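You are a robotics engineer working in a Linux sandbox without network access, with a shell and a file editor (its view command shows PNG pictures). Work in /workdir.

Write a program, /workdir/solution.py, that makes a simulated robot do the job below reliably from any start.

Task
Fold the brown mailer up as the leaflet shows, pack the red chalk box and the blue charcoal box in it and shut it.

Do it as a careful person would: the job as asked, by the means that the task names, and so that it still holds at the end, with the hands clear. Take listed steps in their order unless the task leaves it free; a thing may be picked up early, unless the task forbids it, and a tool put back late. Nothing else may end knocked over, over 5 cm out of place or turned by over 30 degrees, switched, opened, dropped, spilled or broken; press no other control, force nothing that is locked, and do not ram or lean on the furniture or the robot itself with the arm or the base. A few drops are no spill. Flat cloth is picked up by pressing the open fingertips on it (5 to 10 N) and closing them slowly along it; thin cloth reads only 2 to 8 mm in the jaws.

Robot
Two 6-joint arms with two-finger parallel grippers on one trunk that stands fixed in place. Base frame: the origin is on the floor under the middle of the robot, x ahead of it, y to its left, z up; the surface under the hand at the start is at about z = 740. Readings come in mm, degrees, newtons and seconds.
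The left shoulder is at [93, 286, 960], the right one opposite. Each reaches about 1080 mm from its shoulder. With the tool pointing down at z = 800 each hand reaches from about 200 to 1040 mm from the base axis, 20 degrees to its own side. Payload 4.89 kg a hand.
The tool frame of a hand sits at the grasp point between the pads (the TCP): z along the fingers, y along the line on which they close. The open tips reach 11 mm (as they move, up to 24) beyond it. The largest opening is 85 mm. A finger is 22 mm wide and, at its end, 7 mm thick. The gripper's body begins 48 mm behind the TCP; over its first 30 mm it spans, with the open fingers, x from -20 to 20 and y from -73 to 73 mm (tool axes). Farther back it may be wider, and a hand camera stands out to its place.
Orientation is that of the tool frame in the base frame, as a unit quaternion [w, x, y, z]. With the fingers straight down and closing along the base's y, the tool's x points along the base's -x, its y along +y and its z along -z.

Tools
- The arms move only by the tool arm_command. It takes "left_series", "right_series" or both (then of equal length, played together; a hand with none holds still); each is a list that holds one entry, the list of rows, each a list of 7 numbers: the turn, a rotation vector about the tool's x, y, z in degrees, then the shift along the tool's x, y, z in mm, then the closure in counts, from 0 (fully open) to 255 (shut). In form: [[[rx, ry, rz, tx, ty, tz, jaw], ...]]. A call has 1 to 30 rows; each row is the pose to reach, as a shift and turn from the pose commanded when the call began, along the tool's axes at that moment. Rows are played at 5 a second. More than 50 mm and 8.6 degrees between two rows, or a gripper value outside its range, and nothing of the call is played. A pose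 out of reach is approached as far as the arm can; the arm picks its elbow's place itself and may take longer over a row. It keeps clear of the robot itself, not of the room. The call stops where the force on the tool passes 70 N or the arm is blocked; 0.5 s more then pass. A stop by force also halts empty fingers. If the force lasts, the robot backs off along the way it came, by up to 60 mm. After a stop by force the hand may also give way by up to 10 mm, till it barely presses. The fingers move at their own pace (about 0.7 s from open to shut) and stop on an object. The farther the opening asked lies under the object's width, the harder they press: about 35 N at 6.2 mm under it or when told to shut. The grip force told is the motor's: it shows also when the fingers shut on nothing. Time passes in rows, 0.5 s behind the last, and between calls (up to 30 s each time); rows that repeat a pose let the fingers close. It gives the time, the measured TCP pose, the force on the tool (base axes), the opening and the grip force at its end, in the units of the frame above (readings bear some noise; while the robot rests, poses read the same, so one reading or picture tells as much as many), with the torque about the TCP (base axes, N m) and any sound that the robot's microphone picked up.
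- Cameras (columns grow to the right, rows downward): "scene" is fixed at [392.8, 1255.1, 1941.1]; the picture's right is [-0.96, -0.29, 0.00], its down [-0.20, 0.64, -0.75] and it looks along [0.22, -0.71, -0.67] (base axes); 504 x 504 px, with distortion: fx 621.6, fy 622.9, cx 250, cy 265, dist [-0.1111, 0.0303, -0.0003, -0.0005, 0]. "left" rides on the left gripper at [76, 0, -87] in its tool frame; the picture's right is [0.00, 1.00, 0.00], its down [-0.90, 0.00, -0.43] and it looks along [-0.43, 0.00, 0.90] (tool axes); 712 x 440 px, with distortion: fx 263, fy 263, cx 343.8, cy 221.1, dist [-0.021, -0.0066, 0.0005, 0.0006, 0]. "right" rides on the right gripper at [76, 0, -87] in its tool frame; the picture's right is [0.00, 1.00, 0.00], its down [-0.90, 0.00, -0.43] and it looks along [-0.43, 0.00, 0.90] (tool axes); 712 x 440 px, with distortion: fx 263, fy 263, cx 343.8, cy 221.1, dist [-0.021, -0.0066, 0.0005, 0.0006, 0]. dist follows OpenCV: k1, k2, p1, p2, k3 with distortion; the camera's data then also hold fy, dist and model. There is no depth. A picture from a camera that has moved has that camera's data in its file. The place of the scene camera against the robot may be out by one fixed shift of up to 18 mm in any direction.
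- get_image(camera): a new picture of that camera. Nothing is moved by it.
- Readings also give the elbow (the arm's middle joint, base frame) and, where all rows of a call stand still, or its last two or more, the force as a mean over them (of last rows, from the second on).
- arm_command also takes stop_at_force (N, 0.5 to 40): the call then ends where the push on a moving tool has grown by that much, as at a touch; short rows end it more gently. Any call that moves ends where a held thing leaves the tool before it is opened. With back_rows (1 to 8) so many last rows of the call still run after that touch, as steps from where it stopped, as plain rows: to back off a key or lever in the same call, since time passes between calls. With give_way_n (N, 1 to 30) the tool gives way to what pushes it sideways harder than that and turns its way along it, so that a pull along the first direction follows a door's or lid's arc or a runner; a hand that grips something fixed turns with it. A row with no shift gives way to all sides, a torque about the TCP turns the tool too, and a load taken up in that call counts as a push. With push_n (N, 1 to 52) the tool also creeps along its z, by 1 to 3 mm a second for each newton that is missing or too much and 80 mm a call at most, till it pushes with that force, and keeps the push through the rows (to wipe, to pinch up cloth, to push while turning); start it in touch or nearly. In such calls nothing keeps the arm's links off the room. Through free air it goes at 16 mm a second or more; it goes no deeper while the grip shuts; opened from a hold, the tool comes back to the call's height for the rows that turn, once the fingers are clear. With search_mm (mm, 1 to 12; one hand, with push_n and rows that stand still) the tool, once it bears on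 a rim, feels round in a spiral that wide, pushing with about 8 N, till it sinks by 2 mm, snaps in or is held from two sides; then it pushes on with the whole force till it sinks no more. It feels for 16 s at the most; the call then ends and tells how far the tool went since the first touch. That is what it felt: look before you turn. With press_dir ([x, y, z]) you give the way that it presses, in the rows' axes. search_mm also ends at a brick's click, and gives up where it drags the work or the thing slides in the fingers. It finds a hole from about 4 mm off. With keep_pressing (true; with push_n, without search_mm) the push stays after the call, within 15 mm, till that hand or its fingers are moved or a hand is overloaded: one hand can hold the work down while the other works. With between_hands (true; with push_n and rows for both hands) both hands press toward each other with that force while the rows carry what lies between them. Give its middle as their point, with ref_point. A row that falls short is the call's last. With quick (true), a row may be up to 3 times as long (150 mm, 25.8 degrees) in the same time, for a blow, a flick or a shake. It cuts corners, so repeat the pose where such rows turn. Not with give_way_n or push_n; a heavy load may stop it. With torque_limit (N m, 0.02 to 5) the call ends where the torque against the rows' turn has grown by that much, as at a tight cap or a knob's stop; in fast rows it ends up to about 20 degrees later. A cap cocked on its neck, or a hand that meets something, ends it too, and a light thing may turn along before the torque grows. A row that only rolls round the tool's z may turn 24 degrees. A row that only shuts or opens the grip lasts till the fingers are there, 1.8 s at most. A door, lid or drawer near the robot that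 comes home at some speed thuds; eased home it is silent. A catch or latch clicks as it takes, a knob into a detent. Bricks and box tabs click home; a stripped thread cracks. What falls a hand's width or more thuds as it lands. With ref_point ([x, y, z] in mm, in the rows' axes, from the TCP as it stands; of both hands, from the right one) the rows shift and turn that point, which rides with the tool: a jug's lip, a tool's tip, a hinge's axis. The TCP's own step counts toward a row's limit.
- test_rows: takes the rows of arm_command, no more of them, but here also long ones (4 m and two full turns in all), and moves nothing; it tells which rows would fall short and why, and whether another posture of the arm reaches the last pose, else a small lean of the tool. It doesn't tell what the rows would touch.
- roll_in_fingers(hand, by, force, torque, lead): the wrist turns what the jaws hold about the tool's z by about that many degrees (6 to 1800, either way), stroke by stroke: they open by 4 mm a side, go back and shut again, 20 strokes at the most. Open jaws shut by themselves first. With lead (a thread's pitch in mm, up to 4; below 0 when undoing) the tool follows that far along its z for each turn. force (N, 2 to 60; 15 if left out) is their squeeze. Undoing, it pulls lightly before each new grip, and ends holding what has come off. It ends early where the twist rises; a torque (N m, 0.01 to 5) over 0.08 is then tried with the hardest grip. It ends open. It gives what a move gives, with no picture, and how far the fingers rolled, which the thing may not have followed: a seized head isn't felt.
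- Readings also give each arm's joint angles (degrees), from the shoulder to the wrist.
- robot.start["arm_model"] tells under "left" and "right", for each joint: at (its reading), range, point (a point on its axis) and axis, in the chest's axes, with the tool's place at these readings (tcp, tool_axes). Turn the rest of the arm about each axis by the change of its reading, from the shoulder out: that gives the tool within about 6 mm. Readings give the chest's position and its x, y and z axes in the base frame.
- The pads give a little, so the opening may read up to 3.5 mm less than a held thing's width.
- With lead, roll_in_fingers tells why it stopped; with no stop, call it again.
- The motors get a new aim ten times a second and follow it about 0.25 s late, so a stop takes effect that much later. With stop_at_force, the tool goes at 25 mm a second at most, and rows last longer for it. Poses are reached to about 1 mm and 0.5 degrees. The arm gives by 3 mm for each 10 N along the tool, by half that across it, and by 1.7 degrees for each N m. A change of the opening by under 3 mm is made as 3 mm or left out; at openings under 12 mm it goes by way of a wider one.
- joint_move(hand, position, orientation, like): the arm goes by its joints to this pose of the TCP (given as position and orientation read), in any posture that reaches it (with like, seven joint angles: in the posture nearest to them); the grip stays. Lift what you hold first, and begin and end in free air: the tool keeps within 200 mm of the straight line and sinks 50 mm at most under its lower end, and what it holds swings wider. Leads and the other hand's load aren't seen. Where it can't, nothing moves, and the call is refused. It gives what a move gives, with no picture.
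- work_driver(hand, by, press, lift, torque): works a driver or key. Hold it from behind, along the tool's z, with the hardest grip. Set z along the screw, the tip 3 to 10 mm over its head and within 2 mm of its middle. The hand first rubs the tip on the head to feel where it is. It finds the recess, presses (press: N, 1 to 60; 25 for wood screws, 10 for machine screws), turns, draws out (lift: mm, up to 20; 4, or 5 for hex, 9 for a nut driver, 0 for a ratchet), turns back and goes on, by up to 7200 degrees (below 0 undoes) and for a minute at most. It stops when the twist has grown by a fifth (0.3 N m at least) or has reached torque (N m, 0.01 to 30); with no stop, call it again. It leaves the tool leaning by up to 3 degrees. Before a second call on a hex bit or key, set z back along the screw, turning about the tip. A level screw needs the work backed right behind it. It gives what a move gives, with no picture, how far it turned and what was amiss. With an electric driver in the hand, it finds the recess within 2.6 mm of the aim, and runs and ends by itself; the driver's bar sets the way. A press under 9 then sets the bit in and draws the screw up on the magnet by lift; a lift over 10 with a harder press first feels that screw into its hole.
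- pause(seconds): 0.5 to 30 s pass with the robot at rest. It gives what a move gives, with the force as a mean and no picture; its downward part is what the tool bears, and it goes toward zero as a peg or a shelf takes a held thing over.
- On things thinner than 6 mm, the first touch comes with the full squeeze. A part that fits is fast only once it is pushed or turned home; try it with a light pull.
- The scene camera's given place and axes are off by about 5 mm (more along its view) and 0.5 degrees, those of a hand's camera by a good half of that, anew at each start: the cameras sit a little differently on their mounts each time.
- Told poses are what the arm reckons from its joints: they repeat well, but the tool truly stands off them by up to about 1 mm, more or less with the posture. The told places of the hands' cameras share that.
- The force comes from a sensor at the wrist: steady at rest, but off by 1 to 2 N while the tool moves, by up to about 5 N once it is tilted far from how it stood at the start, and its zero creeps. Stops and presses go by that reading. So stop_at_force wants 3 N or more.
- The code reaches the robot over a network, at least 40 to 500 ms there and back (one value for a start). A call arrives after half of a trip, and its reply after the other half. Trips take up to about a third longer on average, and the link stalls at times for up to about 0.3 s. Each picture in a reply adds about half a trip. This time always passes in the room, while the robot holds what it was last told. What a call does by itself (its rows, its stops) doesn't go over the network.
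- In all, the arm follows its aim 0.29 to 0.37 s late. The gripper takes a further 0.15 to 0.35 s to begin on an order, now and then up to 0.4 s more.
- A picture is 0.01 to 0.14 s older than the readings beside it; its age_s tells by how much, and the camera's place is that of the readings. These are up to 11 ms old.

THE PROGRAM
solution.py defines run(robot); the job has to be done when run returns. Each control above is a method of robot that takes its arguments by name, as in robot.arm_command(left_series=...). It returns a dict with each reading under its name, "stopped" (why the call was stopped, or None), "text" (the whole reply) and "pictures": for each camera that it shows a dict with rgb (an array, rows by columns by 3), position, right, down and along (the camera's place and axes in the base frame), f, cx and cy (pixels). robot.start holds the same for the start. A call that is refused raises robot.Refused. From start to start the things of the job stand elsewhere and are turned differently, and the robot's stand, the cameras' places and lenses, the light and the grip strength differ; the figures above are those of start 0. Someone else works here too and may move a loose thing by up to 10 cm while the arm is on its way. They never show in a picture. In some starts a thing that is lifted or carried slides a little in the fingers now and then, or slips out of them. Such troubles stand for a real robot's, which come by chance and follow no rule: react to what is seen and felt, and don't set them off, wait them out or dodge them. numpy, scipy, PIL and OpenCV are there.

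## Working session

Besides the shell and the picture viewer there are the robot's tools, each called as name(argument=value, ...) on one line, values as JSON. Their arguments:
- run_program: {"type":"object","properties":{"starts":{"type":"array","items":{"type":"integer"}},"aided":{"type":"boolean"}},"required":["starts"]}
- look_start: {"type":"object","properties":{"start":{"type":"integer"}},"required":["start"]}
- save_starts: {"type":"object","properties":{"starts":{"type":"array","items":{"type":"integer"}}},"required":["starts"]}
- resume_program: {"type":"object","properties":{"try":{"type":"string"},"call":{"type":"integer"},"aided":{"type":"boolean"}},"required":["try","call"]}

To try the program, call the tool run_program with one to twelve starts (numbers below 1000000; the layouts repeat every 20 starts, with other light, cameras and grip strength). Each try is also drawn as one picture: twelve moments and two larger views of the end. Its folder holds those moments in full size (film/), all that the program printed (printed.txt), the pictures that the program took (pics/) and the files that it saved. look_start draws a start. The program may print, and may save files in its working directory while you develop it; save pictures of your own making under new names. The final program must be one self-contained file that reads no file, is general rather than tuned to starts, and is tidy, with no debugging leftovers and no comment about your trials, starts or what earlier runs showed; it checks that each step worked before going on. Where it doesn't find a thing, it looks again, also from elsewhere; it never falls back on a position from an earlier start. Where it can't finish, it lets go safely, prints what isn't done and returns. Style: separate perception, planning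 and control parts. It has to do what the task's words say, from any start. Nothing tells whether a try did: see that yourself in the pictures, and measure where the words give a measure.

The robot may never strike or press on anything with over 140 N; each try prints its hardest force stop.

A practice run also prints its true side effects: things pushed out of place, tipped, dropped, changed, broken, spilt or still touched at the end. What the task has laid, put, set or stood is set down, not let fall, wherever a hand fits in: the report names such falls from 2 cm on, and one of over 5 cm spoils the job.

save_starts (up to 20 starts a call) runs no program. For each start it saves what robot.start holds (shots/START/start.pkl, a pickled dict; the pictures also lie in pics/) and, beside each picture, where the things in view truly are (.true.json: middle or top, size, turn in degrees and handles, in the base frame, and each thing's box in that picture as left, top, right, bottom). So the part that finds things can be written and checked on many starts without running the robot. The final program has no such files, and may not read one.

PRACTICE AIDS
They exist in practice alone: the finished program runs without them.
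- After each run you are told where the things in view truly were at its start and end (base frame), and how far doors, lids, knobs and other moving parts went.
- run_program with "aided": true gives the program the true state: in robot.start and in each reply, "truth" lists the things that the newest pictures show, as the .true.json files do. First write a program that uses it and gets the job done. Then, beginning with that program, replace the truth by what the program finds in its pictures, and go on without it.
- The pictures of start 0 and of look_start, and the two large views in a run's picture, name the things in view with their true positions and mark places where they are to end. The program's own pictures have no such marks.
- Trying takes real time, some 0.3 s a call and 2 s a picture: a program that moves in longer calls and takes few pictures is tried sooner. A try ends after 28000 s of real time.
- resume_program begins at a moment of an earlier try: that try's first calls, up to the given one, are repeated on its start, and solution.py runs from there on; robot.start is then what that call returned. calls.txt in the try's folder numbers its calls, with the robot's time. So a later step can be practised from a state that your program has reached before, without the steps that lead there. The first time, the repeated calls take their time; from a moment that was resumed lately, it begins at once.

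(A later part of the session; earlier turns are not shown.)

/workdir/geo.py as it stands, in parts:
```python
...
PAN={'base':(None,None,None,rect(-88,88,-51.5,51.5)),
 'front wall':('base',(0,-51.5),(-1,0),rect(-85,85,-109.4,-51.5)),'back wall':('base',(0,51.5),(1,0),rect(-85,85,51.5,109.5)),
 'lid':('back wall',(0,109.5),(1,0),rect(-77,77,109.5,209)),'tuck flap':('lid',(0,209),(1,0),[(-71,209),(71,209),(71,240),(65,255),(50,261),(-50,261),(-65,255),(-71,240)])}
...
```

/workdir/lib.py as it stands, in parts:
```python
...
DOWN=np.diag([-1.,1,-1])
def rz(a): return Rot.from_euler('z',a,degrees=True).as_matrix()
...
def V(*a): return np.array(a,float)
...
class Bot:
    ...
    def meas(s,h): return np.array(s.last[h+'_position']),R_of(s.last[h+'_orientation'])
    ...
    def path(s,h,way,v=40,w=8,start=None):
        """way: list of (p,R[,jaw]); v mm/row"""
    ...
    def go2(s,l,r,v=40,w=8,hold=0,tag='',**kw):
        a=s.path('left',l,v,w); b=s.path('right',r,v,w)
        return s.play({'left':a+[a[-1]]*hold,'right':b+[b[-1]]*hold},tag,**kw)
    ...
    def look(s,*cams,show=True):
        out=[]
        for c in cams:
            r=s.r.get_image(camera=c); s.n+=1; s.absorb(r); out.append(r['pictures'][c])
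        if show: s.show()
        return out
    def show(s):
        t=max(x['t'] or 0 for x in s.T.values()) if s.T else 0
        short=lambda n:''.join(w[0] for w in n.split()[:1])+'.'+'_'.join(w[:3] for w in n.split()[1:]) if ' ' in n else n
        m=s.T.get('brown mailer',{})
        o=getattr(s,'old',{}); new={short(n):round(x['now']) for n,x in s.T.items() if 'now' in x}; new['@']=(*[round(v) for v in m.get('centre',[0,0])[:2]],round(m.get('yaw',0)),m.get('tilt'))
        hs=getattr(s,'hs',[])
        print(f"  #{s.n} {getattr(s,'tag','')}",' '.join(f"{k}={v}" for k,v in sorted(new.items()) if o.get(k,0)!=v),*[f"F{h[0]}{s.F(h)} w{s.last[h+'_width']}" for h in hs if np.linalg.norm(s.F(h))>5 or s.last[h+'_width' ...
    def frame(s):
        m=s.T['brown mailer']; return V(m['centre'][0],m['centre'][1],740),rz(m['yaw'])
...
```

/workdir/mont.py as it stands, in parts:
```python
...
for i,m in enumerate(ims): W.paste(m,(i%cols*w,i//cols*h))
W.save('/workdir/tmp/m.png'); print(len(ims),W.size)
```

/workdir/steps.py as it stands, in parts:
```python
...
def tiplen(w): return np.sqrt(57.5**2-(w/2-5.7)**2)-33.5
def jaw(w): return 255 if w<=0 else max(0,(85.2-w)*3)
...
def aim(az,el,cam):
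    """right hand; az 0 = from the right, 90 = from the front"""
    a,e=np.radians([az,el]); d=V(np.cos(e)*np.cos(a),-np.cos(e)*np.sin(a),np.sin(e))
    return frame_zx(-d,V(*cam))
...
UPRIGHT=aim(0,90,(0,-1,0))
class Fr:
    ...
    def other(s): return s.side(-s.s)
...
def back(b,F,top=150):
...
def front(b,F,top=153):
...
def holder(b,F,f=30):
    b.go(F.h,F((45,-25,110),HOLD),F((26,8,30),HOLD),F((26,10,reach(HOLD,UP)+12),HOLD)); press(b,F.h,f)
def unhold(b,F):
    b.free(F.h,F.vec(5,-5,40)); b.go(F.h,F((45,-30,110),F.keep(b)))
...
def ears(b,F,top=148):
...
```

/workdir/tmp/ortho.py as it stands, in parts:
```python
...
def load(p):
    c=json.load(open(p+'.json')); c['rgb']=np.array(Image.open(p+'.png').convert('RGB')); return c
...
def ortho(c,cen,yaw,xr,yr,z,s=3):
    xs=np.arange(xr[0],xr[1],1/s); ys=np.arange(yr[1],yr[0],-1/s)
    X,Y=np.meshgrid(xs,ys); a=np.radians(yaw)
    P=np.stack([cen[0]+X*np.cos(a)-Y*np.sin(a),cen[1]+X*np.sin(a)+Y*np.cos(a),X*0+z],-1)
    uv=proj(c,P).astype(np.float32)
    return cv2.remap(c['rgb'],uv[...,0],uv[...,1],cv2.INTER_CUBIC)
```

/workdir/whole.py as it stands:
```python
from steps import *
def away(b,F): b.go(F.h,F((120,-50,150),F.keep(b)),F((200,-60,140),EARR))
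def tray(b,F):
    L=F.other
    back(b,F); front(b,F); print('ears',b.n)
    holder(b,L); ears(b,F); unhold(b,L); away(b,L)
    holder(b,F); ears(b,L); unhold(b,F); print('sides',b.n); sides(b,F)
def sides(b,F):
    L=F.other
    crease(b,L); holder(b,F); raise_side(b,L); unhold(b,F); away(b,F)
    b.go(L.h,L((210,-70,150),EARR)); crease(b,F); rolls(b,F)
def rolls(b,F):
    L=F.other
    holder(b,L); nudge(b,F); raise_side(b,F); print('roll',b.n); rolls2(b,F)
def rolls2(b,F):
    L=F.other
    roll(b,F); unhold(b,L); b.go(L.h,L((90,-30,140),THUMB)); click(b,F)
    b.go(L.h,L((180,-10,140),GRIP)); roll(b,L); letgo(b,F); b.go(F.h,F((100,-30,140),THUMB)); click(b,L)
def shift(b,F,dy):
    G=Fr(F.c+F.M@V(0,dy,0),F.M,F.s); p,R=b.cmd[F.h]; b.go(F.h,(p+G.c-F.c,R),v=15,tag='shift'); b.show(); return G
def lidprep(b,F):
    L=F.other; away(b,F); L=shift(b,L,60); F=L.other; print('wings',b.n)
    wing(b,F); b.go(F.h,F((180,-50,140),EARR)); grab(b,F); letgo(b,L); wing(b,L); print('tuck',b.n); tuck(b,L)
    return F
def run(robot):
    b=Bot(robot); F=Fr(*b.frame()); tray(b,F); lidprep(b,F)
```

```bash
cd /workdir
cat tmp/ortho.py; ls shots/0 shots/0/pics; python - <<'E'
import pickle,json,glob
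s=pickle.load(open('/workdir/shots/0/start.pkl','rb')); print({k:(type(v).__name__) for k,v in s.items()}); print({k:(v if k!='rgb' else v.shape) for k,v in s['pictures']['scene'].items()}); print({k:(v if k!='rgb' else v.shape) for k,v in s['pictures']['left'].items()})
print(open(glob.glob('/workdir/shots/0/pics/*scene.true.json')[0]).read()[:900])
E
```

```text
import json,numpy as np,cv2
from PIL import Image
def load(p):
    c=json.load(open(p+'.json')); c['rgb']=np.array(Image.open(p+'.png').convert('RGB')); return c
def proj(c,P):
    d=P-np.array(c['position']); x=d@np.array(c['right']); y=d@np.array(c['down']); z=d@np.array(c['along'])
    x=x/z;y=y/z;k1,k2,p1,p2,k3=c['dist'];r=x*x+y*y;g=1+k1*r+k2*r*r+k3*r**3
    u=x*g+2*p1*x*y+p2*(r+2*x*x); v=y*g+p1*(r+2*y*y)+2*p2*x*y
    return np.stack([c['f']*u+c['cx'],c['fy']*v+c['cy']],-1)
def ortho(c,cen,yaw,xr,yr,z,s=3):
    xs=np.arange(xr[0],xr[1],1/s); ys=np.arange(yr[1],yr[0],-1/s)
    X,Y=np.meshgrid(xs,ys); a=np.radians(yaw)
    P=np.stack([cen[0]+X*np.cos(a)-Y*np.sin(a),cen[1]+X*np.sin(a)+Y*np.cos(a),X*0+z],-1)
    uv=proj(c,P).astype(np.float32)
    return cv2.remap(c['rgb'],uv[...,0],uv[...,1],cv2.INTER_CUBIC)
shots/0:
pics
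start.pkl

shots/0/pics:
000_left.json
000_left.png
000_left.true.json
000_right.json
000_right.png
000_right.true.json
000_scene.json
000_scene.png
000_scene.true.json
{'stopped': 'NoneType', 'text': 'str', 'time': 'float', 'left_position': 'list', 'left_orientation': 'list', 'left_ft_force': 'list', 'left_torque': 'list', 'left_width': 'float', 'left_gripper_force': 'float', 'left_joint angles': 'list', 'left_elbow': 'list', 'right_position': 'list', 'right_orientation': 'list', 'right_ft_force': 'list', 'right_torque': 'list', 'right_width': 'float', 'right_gripper_force': 'float', 'right_joint angles': 'list', 'right_elbow': 'list', 'chest position': 'list', 'chest axes': 'list', 'pictures': 'dict', 'arm_model': 'dict'}
{'position': array([ 392.8, 1255.1, 1941.1]), 'right': array([-0.9561, -0.293 ,  0.    ]), 'down': array([-0.195 ,  0.6364, -0.7463]), 'along': array([ 0.2187, -0.7136, -0.6656]), 'f': 621.6, 'cx': 250.0, 'cy': 265.0, 'fy': 622.9, 'dist': array([-0.1111,  0.0303, -0.0003, -0.0005,  0.    ]), 'model': 'radial', 'age_s': 0.074, 'rgb': (504, 504, 3)}
{'position': array([ 518. ,  412.6, 1169.3]), 'right': array([-0.    ,  1.    ,  0.0012]), 'down': array([ 9.023e-01, -6.000e-04,  4.311e-01]), 'along': array([ 0.4311,  0.0011, -0.9023]), 'f': 263.0, 'cx': 343.8, 'cy': 221.1, 'fy': 263.0, 'dist': array([-0.021 , -0.0066,  0.0005,  0.0006,  0.    ]), 'model': 'radial', 'age_s': 0.043, 'rgb': (440, 712, 3)}
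{"time_s": 0.0, "things": [{"name": "brown mailer", "centre": [731.0, 98.0, 741.0], "size": [176.0, 103.0, 3.0], "yaw": -54.0, "tilt": 0, "foot_top_z": [740.0, 743.0], "box": [228, 274, 286, 325]}, {"name": "red chalk box", "centre": [733.0, -222.0, 748.0], "size": [85.0, 45.0, 17.0], "yaw": -27.0, "tilt": 0, "foot_top_z": [740.0, 757.0]}, {"name": "brown mailer inside", "top": [734.0, 101.0, 743.0], "size": [132.0, 76.0], "yaw": -54.0}, {"name": "blue charcoal box", "centre": [741.0, 369.0, 748.0], "size": [110.0, 35.0, 17.0], "yaw": -87.0, "tilt": 0, "foot_top_z": [740.0, 757.0], "box": [207, 351, 233, 392]}, {"name": "brown mailer right front ear", "centre": [731.0, -35.0, 741.0], "handles": [[744.0, -47.0, 741.0]], "moves": "turns", "axis": [-0.81, -0.59, 0.0], "pivot": [716.0, -18.0, 741.0], "now": -0.0, "shut_open": [90.0, 0.0], "box": [261, 264, 268, 274]}, {"name": "brown mailer 
```

```bash
cd /workdir && cat > tmp/top.py <<'E'
import sys; sys.path.insert(0,'/workdir/tmp'); sys.path.insert(0,'/workdir')
from ortho import *
ims=[]
for i in range(20):
    c=load(f'/workdir/shots/{i}/pics/000_scene')
    im=ortho(c,(0,0),-90,(-750,750),(480,1280),740,s=.26).copy()
    for y in(-500,0,500): cv2.line(im,(int((y+750)*.26),200),(int((y+750)*.26),208),(0,255,0),1)
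    for x in(600,800,1000): cv2.line(im,(0,int((1280-x)*.26)),(6,int((1280-x)*.26)),(0,255,0),1)
    cv2.putText(im,str(i),(10,15),0,.5,(0,255,0),1); ims.append(im)
Image.fromarray(np.vstack([np.hstack(ims[r*4:r*4+4]) for r in range(5)])).save('/workdir/tmp/m.png')
E
python tmp/top.py
```

```text
(no output)
```

View /workdir/tmp/m.png

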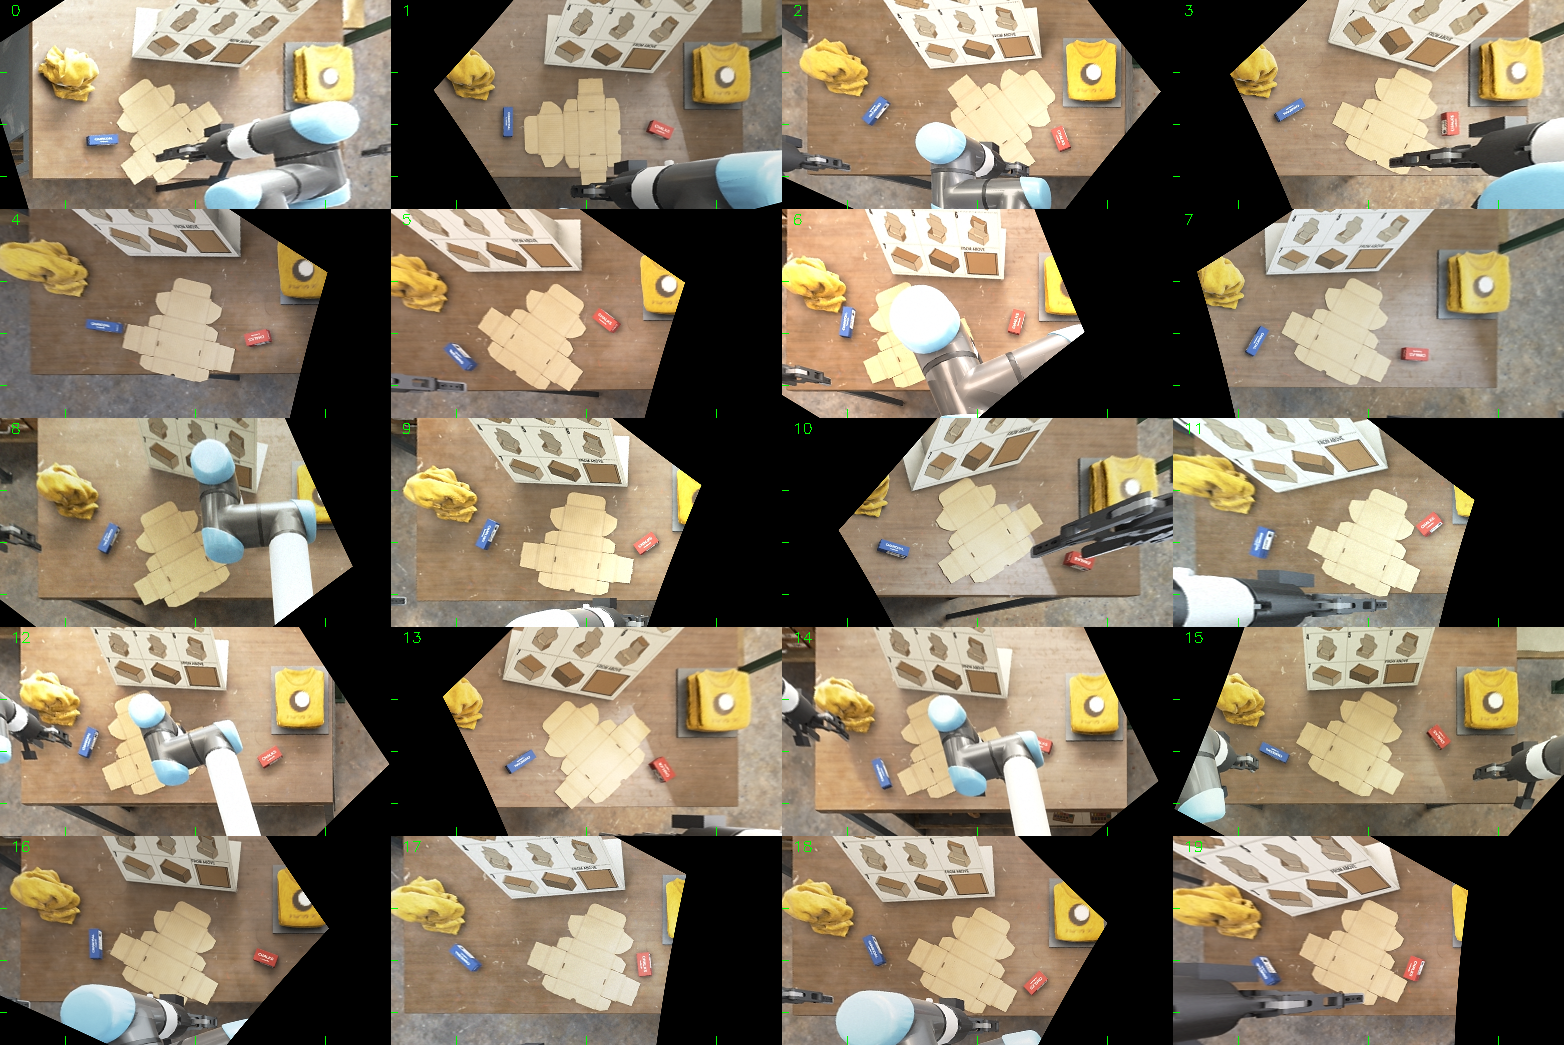

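```bash
cd /workdir && cat > setup_.py <<'E'
from steps import *
import cv2
from geo import PAN
def outline(c,yaw): return [np.array(p[3])@rz(yaw)[:2,:2].T+c[:2] for p in PAN.values()]
def boxpoly(x): return np.array([(i*x['size'][0]/2,j*x['size'][1]/2) for i,j in((1,1),(-1,1),(-1,-1),(1,-1))])@rz(x['yaw'])[:2,:2].T+x['centre'][:2]
def raster(polys):
    m=np.ones((800,1400),np.uint8)
    for P in polys: cv2.fillPoly(m,[np.round(P[:,::-1]+(700,-400)).astype(np.int32)],0)
    return cv2.distanceTransform(m,cv2.DIST_L2,5)
def gap(D,P):
    m=np.zeros(D.shape,np.uint8); cv2.fillPoly(m,[np.round(P[:,::-1]+(700,-400)).astype(np.int32)],1); return D[m>0].min()
def probe(b,h,y):
    b.go(h,(V(540,y,900),DOWN,255),(V(540,y,790),DOWN))
    r=b.go(h,(V(540,y,726+23.7),DOWN),stop_at_force=5)
    r=b.go(h,(V(700,y,726+23.7),DOWN),v=6,stop_at_force=4); p=b.meas(h)[0]; f=b.F(h); e=p[0]+11+f[0]*.15; print(h,'edge',e,f)
    b.go(h,(V(e-20,y,p[2]),DOWN),(V(e-20,y,775),DOWN),(V(e+20,y,775),DOWN),hold=1)
    r=b.go(h,(V(e+20,y,750),DOWN),v=1.5,stop_at_force=4); p=b.meas(h)[0]; f=b.F(h); print(h,'z',p[2]-23.7,f,r['text'][-300:] if 0 else '')
    b.go(h,(V(e+20,y,900),DOWN)); return e
def route(c,yaw,c1,yaw1):
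    mid=V(min(c[0],c1[0]+55),(c[1]+c1[1])/2,740); out=[]
    for (a,ya),(d,yd) in (((c,yaw),(mid,yaw+.1*(yaw1-yaw))),((mid,yaw+.1*(yaw1-yaw)),(V(mid[0],c1[1],740),yaw1)),((V(mid[0],c1[1],740),yaw1),(c1,yaw1))):
        n=int(max(np.linalg.norm(d-a)/10,abs(yd-ya)/3)+1); out+=[(a+(d-a)*k/n,ya+(yd-ya)*k/n) for k in range(1,n+1)]
    return out
def park(b,way,c1):
    zone=[P for c,y in way for P in outline(c,y)]+[np.array(q)@rz(-90)[:2,:2].T+c1[:2] for q in([(-240,-20),(240,-20),(240,200),(140,290),(-140,290),(-240,200)],)]
    D=raster(zone)
    for n,h,s,w in(('red chalk box','right',-1,45),('blue charcoal box','left',1,35)):
        x=b.T[n]; g=gap(D,boxpoly(x)); print(n,'gap',g)
        if g>15: continue
        c=V(*x['centre'][:2],740); yaw=(x['yaw']+90)%180-90; R=rz(yaw)@DOWN
        for y in np.arange(320,500,15)*s:
            t=V(c1[0]+75,y,740)
            if gap(D,boxpoly(dict(x,centre=t,yaw=0)))>35: break
        z=V(0,0,4+tiplen(w))
        b.go(h,(c+V(0,0,120),R,jaw(w+26)),(c+z,R),v=30,hold=1); b.go(h,(c+z,R,jaw(w-3)),hold=6)
        b.go(h,(c+z+V(0,0,12),R),(t+z+V(0,0,12),DOWN),(t+z+V(0,0,.5),DOWN),v=25,hold=1); b.go(h,(t+z,DOWN,jaw(w+20)),hold=4); b.go(h,(t+V(0,0,150),DOWN)); print(b.T[n])
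def fixture(b,c,yaw,way):
    s=-1 if yaw>-90 else 1; R0=aim(0,90,(s,0,0))
    def P(c,yaw,gx,gy,z): 
        M=rz(yaw); return {h:(c+M@V(k*(143.5+gx),k*s*(59.9+gy),z+23.7),M@R0,255) for h,k in(('right',1),('left',-1))}
    def go(*ps,**k): b.go2([p['left'] for p in ps],[p['right'] for p in ps],**k)
    go(P(c,yaw,10,10,110),P(c,yaw,10,10,15)); go(P(c,yaw,10,10,.3),v=5,hold=2); print(b.F('left'),b.F('right'))
    go(P(c,yaw,.7,0,.3),v=4,hold=1); b.show()
    go(*[P(cc,y,.7,0,.3) for cc,y in way],hold=2); b.show(); print(b.F('left'),b.F('right'))
    cc,y=way[-1]; go(P(cc,y,6,6,.3),v=4); go(P(cc,y,6,6,110)); b.show()
def setup(b):
    el=probe(b,'left',380); er=probe(b,'right',-380); c,M=b.frame(); yaw=b.T['brown mailer']['yaw']
    c1=V((el+er)/2+17,0,740); way=route(c,yaw,c1,-90); park(b,[(c,yaw)]+way,c1)
    b.look('left'); c,M=b.frame(); yaw=b.T['brown mailer']['yaw']; fixture(b,c,yaw,route(c,yaw,c1,-90)); print('target',c1)
    F=Fr(c1,rz(-90)); b.go2([F.other((200,-50,200),UPRIGHT)],[F((200,-50,200),UPRIGHT)])
    return F
E
cat > t.py <<'E'
from whole import *
from setup_ import *
def run(robot):
    b=Bot(robot); b.verbose=2
    F=setup(b); L=F.other; back(b,F); front(b,F); holder(b,L); ears(b,F); unhold(b,L)
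E
```

```text
(no output)
```

run_program(starts=[1,2], aided=true)

```text
start 1: the program crashed; ended at 54 s after 20 calls; force stops 0; side effects: none; picture: runs/029_start1/film.png
truly, at the start (base frame, mm): brown mailer middle [764.0, -29.0, 741.0], turned 2.0 degrees; red chalk box middle [774.0, -286.0, 748.0], turned -113.0 degrees; brown mailer inside top [764.0, -25.0, 743.0], turned 2.0 degrees; blue charcoal box middle [804.0, 297.0, 748.0], turned 180.0 degrees; brown mailer left lid wing middle [661.0, 127.0, 741.0], turned to 0.0 degrees (shut 90.0, open 0.0); brown mailer left back ear middle [654.0, 46.0, 741.0], turned to 0.0 degrees (shut 90.0, open 0.0); brown mailer left front ear middle [659.0, -112.0, 741.0], turned to -0.0 degrees (shut 90.0, open 0.0); brown mailer left inner wall middle [583.0, -35.0, 741.0], turned to -0.0 degrees (shut 90.0, open 0.0); brown mailer left wall top middle [614.0, -34.0, 741.0], turned to -0.0 degrees (shut 90.0, open 0.0); brown mailer tuck flap middle [757.0, 205.0, 741.0], turned to -0.0 degrees (shut 90.0, open 0.0); brown mailer lid middle [759.0, 130.0, 741.0], turned to -0.0 degrees (shut 90.0, open 0.0); brown mailer left outer wall middle [647.0, -33.0, 741.0], turned to -0.0 degrees (shut 90.0, open 0.0); brown mailer back wall middle [762.0, 51.0, 741.0], turned to -0.0 degrees (shut 90.0, open 0.0); brown mailer front wall middle [767.0, -109.0, 741.0], turned to 0.0 degrees (shut 90.0, open 0.0)
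truly, at the end (base frame, mm): brown mailer middle [764.0, -29.0, 741.0], turned 2.0 degrees; red chalk box middle [700.0, -330.0, 748.0], turned -167.0 degrees; brown mailer inside top [764.0, -25.0, 743.0], turned 2.0 degrees; blue charcoal box middle [804.0, 297.0, 748.0], turned 180.0 degrees; brown mailer right front ear middle [874.0, -105.0, 741.0], turned to -0.0 degrees (shut 90.0, open 0.0); brown mailer left back ear middle [654.0, 46.0, 741.0], turned to 0.0 degrees (shut 90.0, open 0.0); brown mailer left wall top middle [614.0, -34.0, 741.0], turned to -0.0 degrees (shut 90.0, open 0.0); brown mailer left inner wall middle [583.0, -35.0, 741.0], turned to -0.0 degrees (shut 90.0, open 0.0); brown mailer right wall top middle [914.0, -25.0, 741.0], turned to -0.0 degrees (shut 90.0, open 0.0); brown mailer left outer wall middle [647.0, -33.0, 741.0], turned to -0.0 degrees (shut 90.0, open 0.0); brown mailer right outer wall middle [882.0, -26.0, 741.0], turned to -0.0 degrees (shut 90.0, open 0.0); brown mailer right inner wall middle [945.0, -24.0, 741.0], turned to -0.0 degrees (shut 90.0, open 0.0); brown mailer left lid wing middle [661.0, 127.0, 741.0], turned to 0.0 degrees (shut 90.0, open 0.0); mailer leaflet middle [1107.0, -62.0, 873.0], turned -95.0 degrees; brown mailer front wall middle [767.0, -109.0, 741.0], turned to 0.0 degrees (shut 90.0, open 0.0); brown mailer back wall middle [762.0, 51.0, 741.0], turned to -0.0 degrees (shut 90.0, open 0.0)
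truly, parts that move: brown mailer left lid wing turns from 90 (shut) to 0 (open) degrees: 0 at the start, 0 to 0 on the way, 0 at the end; brown mailer left back ear turns from 90 (shut) to 0 (open) degrees: 0 at the start, 0 to 0 on the way, 0 at the end; brown mailer left front ear turns from 90 (shut) to 0 (open) degrees: -0 at the start, -0 to -0 on the way, -0 at the end; brown mailer left inner wall turns from 90 (shut) to 0 (open) degrees: -0 at the start, -0 to -0 on the way, -0 at the end; brown mailer left wall top turns from 90 (shut) to 0 (open) degrees: -0 at the start, -0 to -0 on the way, -0 at the end; brown mailer tuck flap turns from 90 (shut) to 0 (open) degrees: -0 at the start, -0 to -0 on the way, -0 at the end; brown mailer lid turns from 90 (shut) to 0 (open) degrees: -0 at the start, -0 to -0 on the way, -0 at the end; brown mailer left outer wall turns from 90 (shut) to 0 (open) degrees: -0 at the start, -0 to -0 on the way, -0 at the end
.665 [-0.9  0.1  0.3]
#5  t=13.8 l p[615.1 379.2 763.5] d[ 0.4 -0.8 13.5] F[0.3 0.6 0.9] w0.0 g16.5 stopped in row 10 (left hand): TOUCH
left z 739.8 [0.3 0.6 0.9] 
#9  t=24.6 r p[ 583.5 -379.7  749.6] d[-116.5    0.3   -0.1] F[-1.1 -0.1 -0.2] w0.0 g18.1 stopped in row 9 (right hand): TOUCH
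right edge 594.335 [-1.1 -0.1 -0.2]
#11  t=29.8 r p[ 614.  -380.3  763.4] d[-0.3 -0.3 13.4] F[ 0.9 -1.   0.3] w0.0 g18.2 stopped in row 11 (right hand): TOUCH
right z 739.6999999999999 [ 0.9 -1.   0.3] 
red chalk box gap 0.0
{'name': 'red chalk box', 'centre': [700.0, -330.0, 748.0], 'size': [85.0, 45.0, 17.0], 'yaw': -167.0, 'tilt': 0, 'foot_top_z': [740.0, 757.0], 't': 18}
blue charcoal box gap 37.347294
  #19  @=(764, -29, 2, 0) Fr[ 0.5 -0.4 -0.3] w65.2
#20  t=54.0 l p[606.9  35.1 872.5] d[-1.3 -0.4 93.8] F[0.5 0.4 0. ] w0.0 g16.7 | r p[914.2 -99.1 873.9] d[-5.6 -5.6 95.2] F[ 0.7 -0.6  0.7] w0.0 g16.5 right hand out of reach, approached as far as the arm can: row 9 (row 9: joint 3 at its end (1 is at the shoulder); short by 8.0 mm and 0.0 degrees)
Traceback (most recent call last):
  File "/workdir/t.py", line 5, in run
    F=setup(b); L=F.other; back(b,F); front(b,F); holder(b,L); ears(b,F); unhold(b,L)
  File "/workdir/setup_.py", line 49, in setup
    b.look('left'); c,M=b.frame(); yaw=b.T['brown mailer']['yaw']; fixture(b,c,yaw,route(c,yaw,c1,-90)); print('target',c1)
                                                                   ~~~~~~~^^^^^^^^^^^^^^^^^^^^^^^^^^^^^
  File "/workdir/setup_.py", line 42, in fixture
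    go(P(c,yaw,10,10,110),P(c,yaw,10,10,15)); go(P(c,yaw,10,10,.3),v=5,hold=2); print(b.F('left'),b.F('right'))
    ~~^^^^^^^^^^^^^^^^^^^^^^^^^^^^^^^^^^^^^^
  File "/workdir/setup_.py", line 41, in go
    def go(*ps,**k): b.go2([p['left'] for p in ps],[p['right'] for p in ps],**k)
                     ~~~~~^^^^^^^^^^^^^^^^^^^^^^^^^^^^^^^^^^^^^^^^^^^^^^^^^^^^^^
  File "/workdir/lib.py", line 82, in go2
    return s.play({'left':a+[a[-1]]*hold,'right':b+[b[-1]]*hold},tag,**kw)
           ~~~~~~^^^^^^^^^^^^^^^^^^^^^^^^^^^^^^^^^^^^^^^^^^^^^^^^^^^^^^^^^
  File "/workdir/lib.py", line 55, in play
    if 'out of reach' in r['text']: raise RuntimeError('reach')
                                    ^^^^^^^^^^^^^^^^^^^^^^^^^^^
RuntimeError: reach

start 2: the program ran to its end; ended at 151 s after 48 calls; force stops 0; side effects: none; picture: runs/029_start2/film.png
truly, at the start (base frame, mm): brown mailer middle [784.0, -66.0, 741.0], turned -141.0 degrees; red chalk box middle [733.0, -331.0, 748.0], turned -158.0 degrees; brown mailer inside top [786.0, -69.0, 743.0], turned -141.0 degrees; blue charcoal box middle [832.0, 363.0, 748.0], turned 141.0 degrees; brown mailer right inner wall middle [642.0, -179.0, 741.0], turned to 0.0 degrees (shut 90.0, open 0.0); brown mailer right wall top middle [667.0, -160.0, 741.0], turned to -0.0 degrees (shut 90.0, open 0.0); brown mailer right outer wall middle [692.0, -139.0, 741.0], turned to -0.0 degrees (shut 90.0, open 0.0); brown mailer right back ear middle [749.0, -195.0, 741.0], turned to 0.0 degrees (shut 90.0, open 0.0); brown mailer right front ear middle [651.0, -71.0, 741.0], turned to -0.0 degrees (shut 90.0, open 0.0); brown mailer right lid wing middle [807.0, -252.0, 741.0], turned to 0.0 degrees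 (shut 90.0, open 0.0); brown mailer front wall middle [734.0, -4.0, 741.0], turned to 0.0 degrees (shut 90.0, open 0.0); brown mailer left front ear middle [819.0, 63.0, 741.0], turned to -0.0 degrees (shut 90.0, open 0.0); brown mailer back wall middle [834.0, -129.0, 741.0], turned to -0.0 degrees (shut 90.0, open 0.0)
truly, at the end (base frame, mm): brown mailer middle [616.0, 2.0, 741.0], turned -90.0 degrees; red chalk box middle [733.0, -331.0, 748.0], turned -158.0 degrees; brown mailer inside top [620.0, 2.0, 743.0], turned -90.0 degrees; blue charcoal box middle [832.0, 363.0, 748.0], turned 141.0 degrees; brown mailer right inner wall middle [616.0, -180.0, 742.0], turned to 0.0 degrees (shut 90.0, open 0.0); brown mailer right wall top middle [616.0, -148.0, 742.0], turned to 0.0 degrees (shut 90.0, open 0.0); brown mailer right lid wing middle [681.0, -96.0, 849.0], turned to 9.7 degrees (shut 90.0, open 0.0); brown mailer right outer wall middle [616.0, -116.0, 742.0], turned to 0.1 degrees (shut 90.0, open 0.0); brown mailer right back ear middle [650.0, -87.0, 772.0], turned to 80.3 degrees (shut 90.0, open 0.0); brown mailer front wall middle [558.0, 2.0, 769.0], turned to 77.4 degrees (shut 90.0, open 0.0); brown mailer left lid wing middle [685.0, 100.0, 848.0], turned to 0.0 degrees (shut 90.0, open 0.0); brown mailer left front ear middle [553.0, 108.0, 767.0], turned to -11.8 degrees (shut 90.0, open 0.0); brown mailer lid middle [685.0, 2.0, 848.0], turned to 1.2 degrees (shut 90.0, open 0.0); brown mailer right front ear middle [580.0, -85.0, 773.0], turned to 85.3 degrees (shut 90.0, open 0.0); brown mailer tuck flap middle [696.0, 2.0, 922.0], turned to -0.0 degrees (shut 90.0, open 0.0); brown mailer back wall middle [672.0, 2.0, 770.0], turned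 to 80.0 degrees (shut 90.0, open 0.0)
truly, parts that move: brown mailer right inner wall turns from 90 (shut) to 0 (open) degrees: 0 at the start, 0 to 0 on the way, 0 at the end; brown mailer right wall top turns from 90 (shut) to 0 (open) degrees: -0 at the start, -0 to -0 on the way, 0 at the end; brown mailer right outer wall turns from 90 (shut) to 0 (open) degrees: -0 at the start, -0 to 0.1 on the way, 0.1 at the end; brown mailer right back ear turns from 90 (shut) to 0 (open) degrees: 0 at the start, -25.9 to 141.7 on the way, 80.3 at the end; brown mailer right front ear turns from 90 (shut) to 0 (open) degrees: -0 at the start, -27.9 to 150.1 on the way, 85.3 at the end; brown mailer right lid wing turns from 90 (shut) to 0 (open) degrees: 0 at the start, 0 to 14.5 on the way, 9.7 at the end; brown mailer front wall turns from 90 (shut) to 0 (open) degrees: 0 at the start, -0.6 to 146.8 on the way, 77.4 at the end; brown mailer left front ear turns from 90 (shut) to 0 (open) degrees: -0 at the start, -27.9 to 0.2 on the way, -11.8 at the end
#3  t=8.1 l p[583.9 379.5 749.4] d[-116.1   -0.5   -0.3] F[-1.3  0.4 -0.6] w0.0 g23.3 stopped in row 9 (left hand): TOUCH
left edge 594.7049999999999 [-1.3  0.4 -0.6]
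#5  t=13.0 l p[615.3 380.2 763.8] d[ 0.6  0.2 13.8] F[ 0.3 -0.2  0.7] w0.0 g23.1 stopped in row 11 (left hand): TOUCH
left z 740.0999999999999 [ 0.3 -0.2  0.7] 
#9  t=23.0 r p[ 584.1 -379.8  749.8] d[-115.9    0.2    0.1] F[-0.7 -0.6  0. ] w0.0 g23.4 stopped in row 10 (right hand): TOUCH
right edge 594.995 [-0.7 -0.6  0. ]
#11  t=27.7 r p[ 614.6 -380.3  764. ] d[-0.4 -0.3 14. ] F[ 0.1 -0.2  0.8] w0.0 g23.3 stopped in row 10 (right hand): TOUCH
right z 740.3 [ 0.1 -0.2  0.8] 
red chalk box gap 18.178297
blue charcoal box gap 90.91318
  #13  @=(784, -66, -141, 0)
[ 0.2 -0.4 -0.1] [-0.1  0.1  1.1]
  #16  
  #18  @=(617, 0, -91, 0)
[-0.2  0.9 -0.8] [ 2.6 -1.8  2.9]
  #20  
target [611.8   0.  740. ]
  #24 under @=(616, 0, -91, 15) f.wal=-1
  #28 back @=(615, 1, -91, 0) b.wal=146 l.bac_ear=-26 lid=1 r.bac_ear=-26 r.lid_win=10 Fr[10.2  1.9  5.1] w0.0
  #29  b.wal=82 l.bac_ear=-11 r.bac_ear=-11
  #35 front @=(617, 1, -90, 0) f.wal=147 l.fro_ear=-28 r.fro_ear=-28 Fr[-7.  -0.8  8.3] w0.0
  #36  f.wal=84 l.fro_ear=-12 r.fro_ear=-12
  #42 ear f.wal=78 r.fro_ear=150
  #45 ear b.wal=81 f.wal=77 l.bac_ear=-10 r.bac_ear=142 r.fro_ear=85
  #46  b.wal=80 r.bac_ear=80
```

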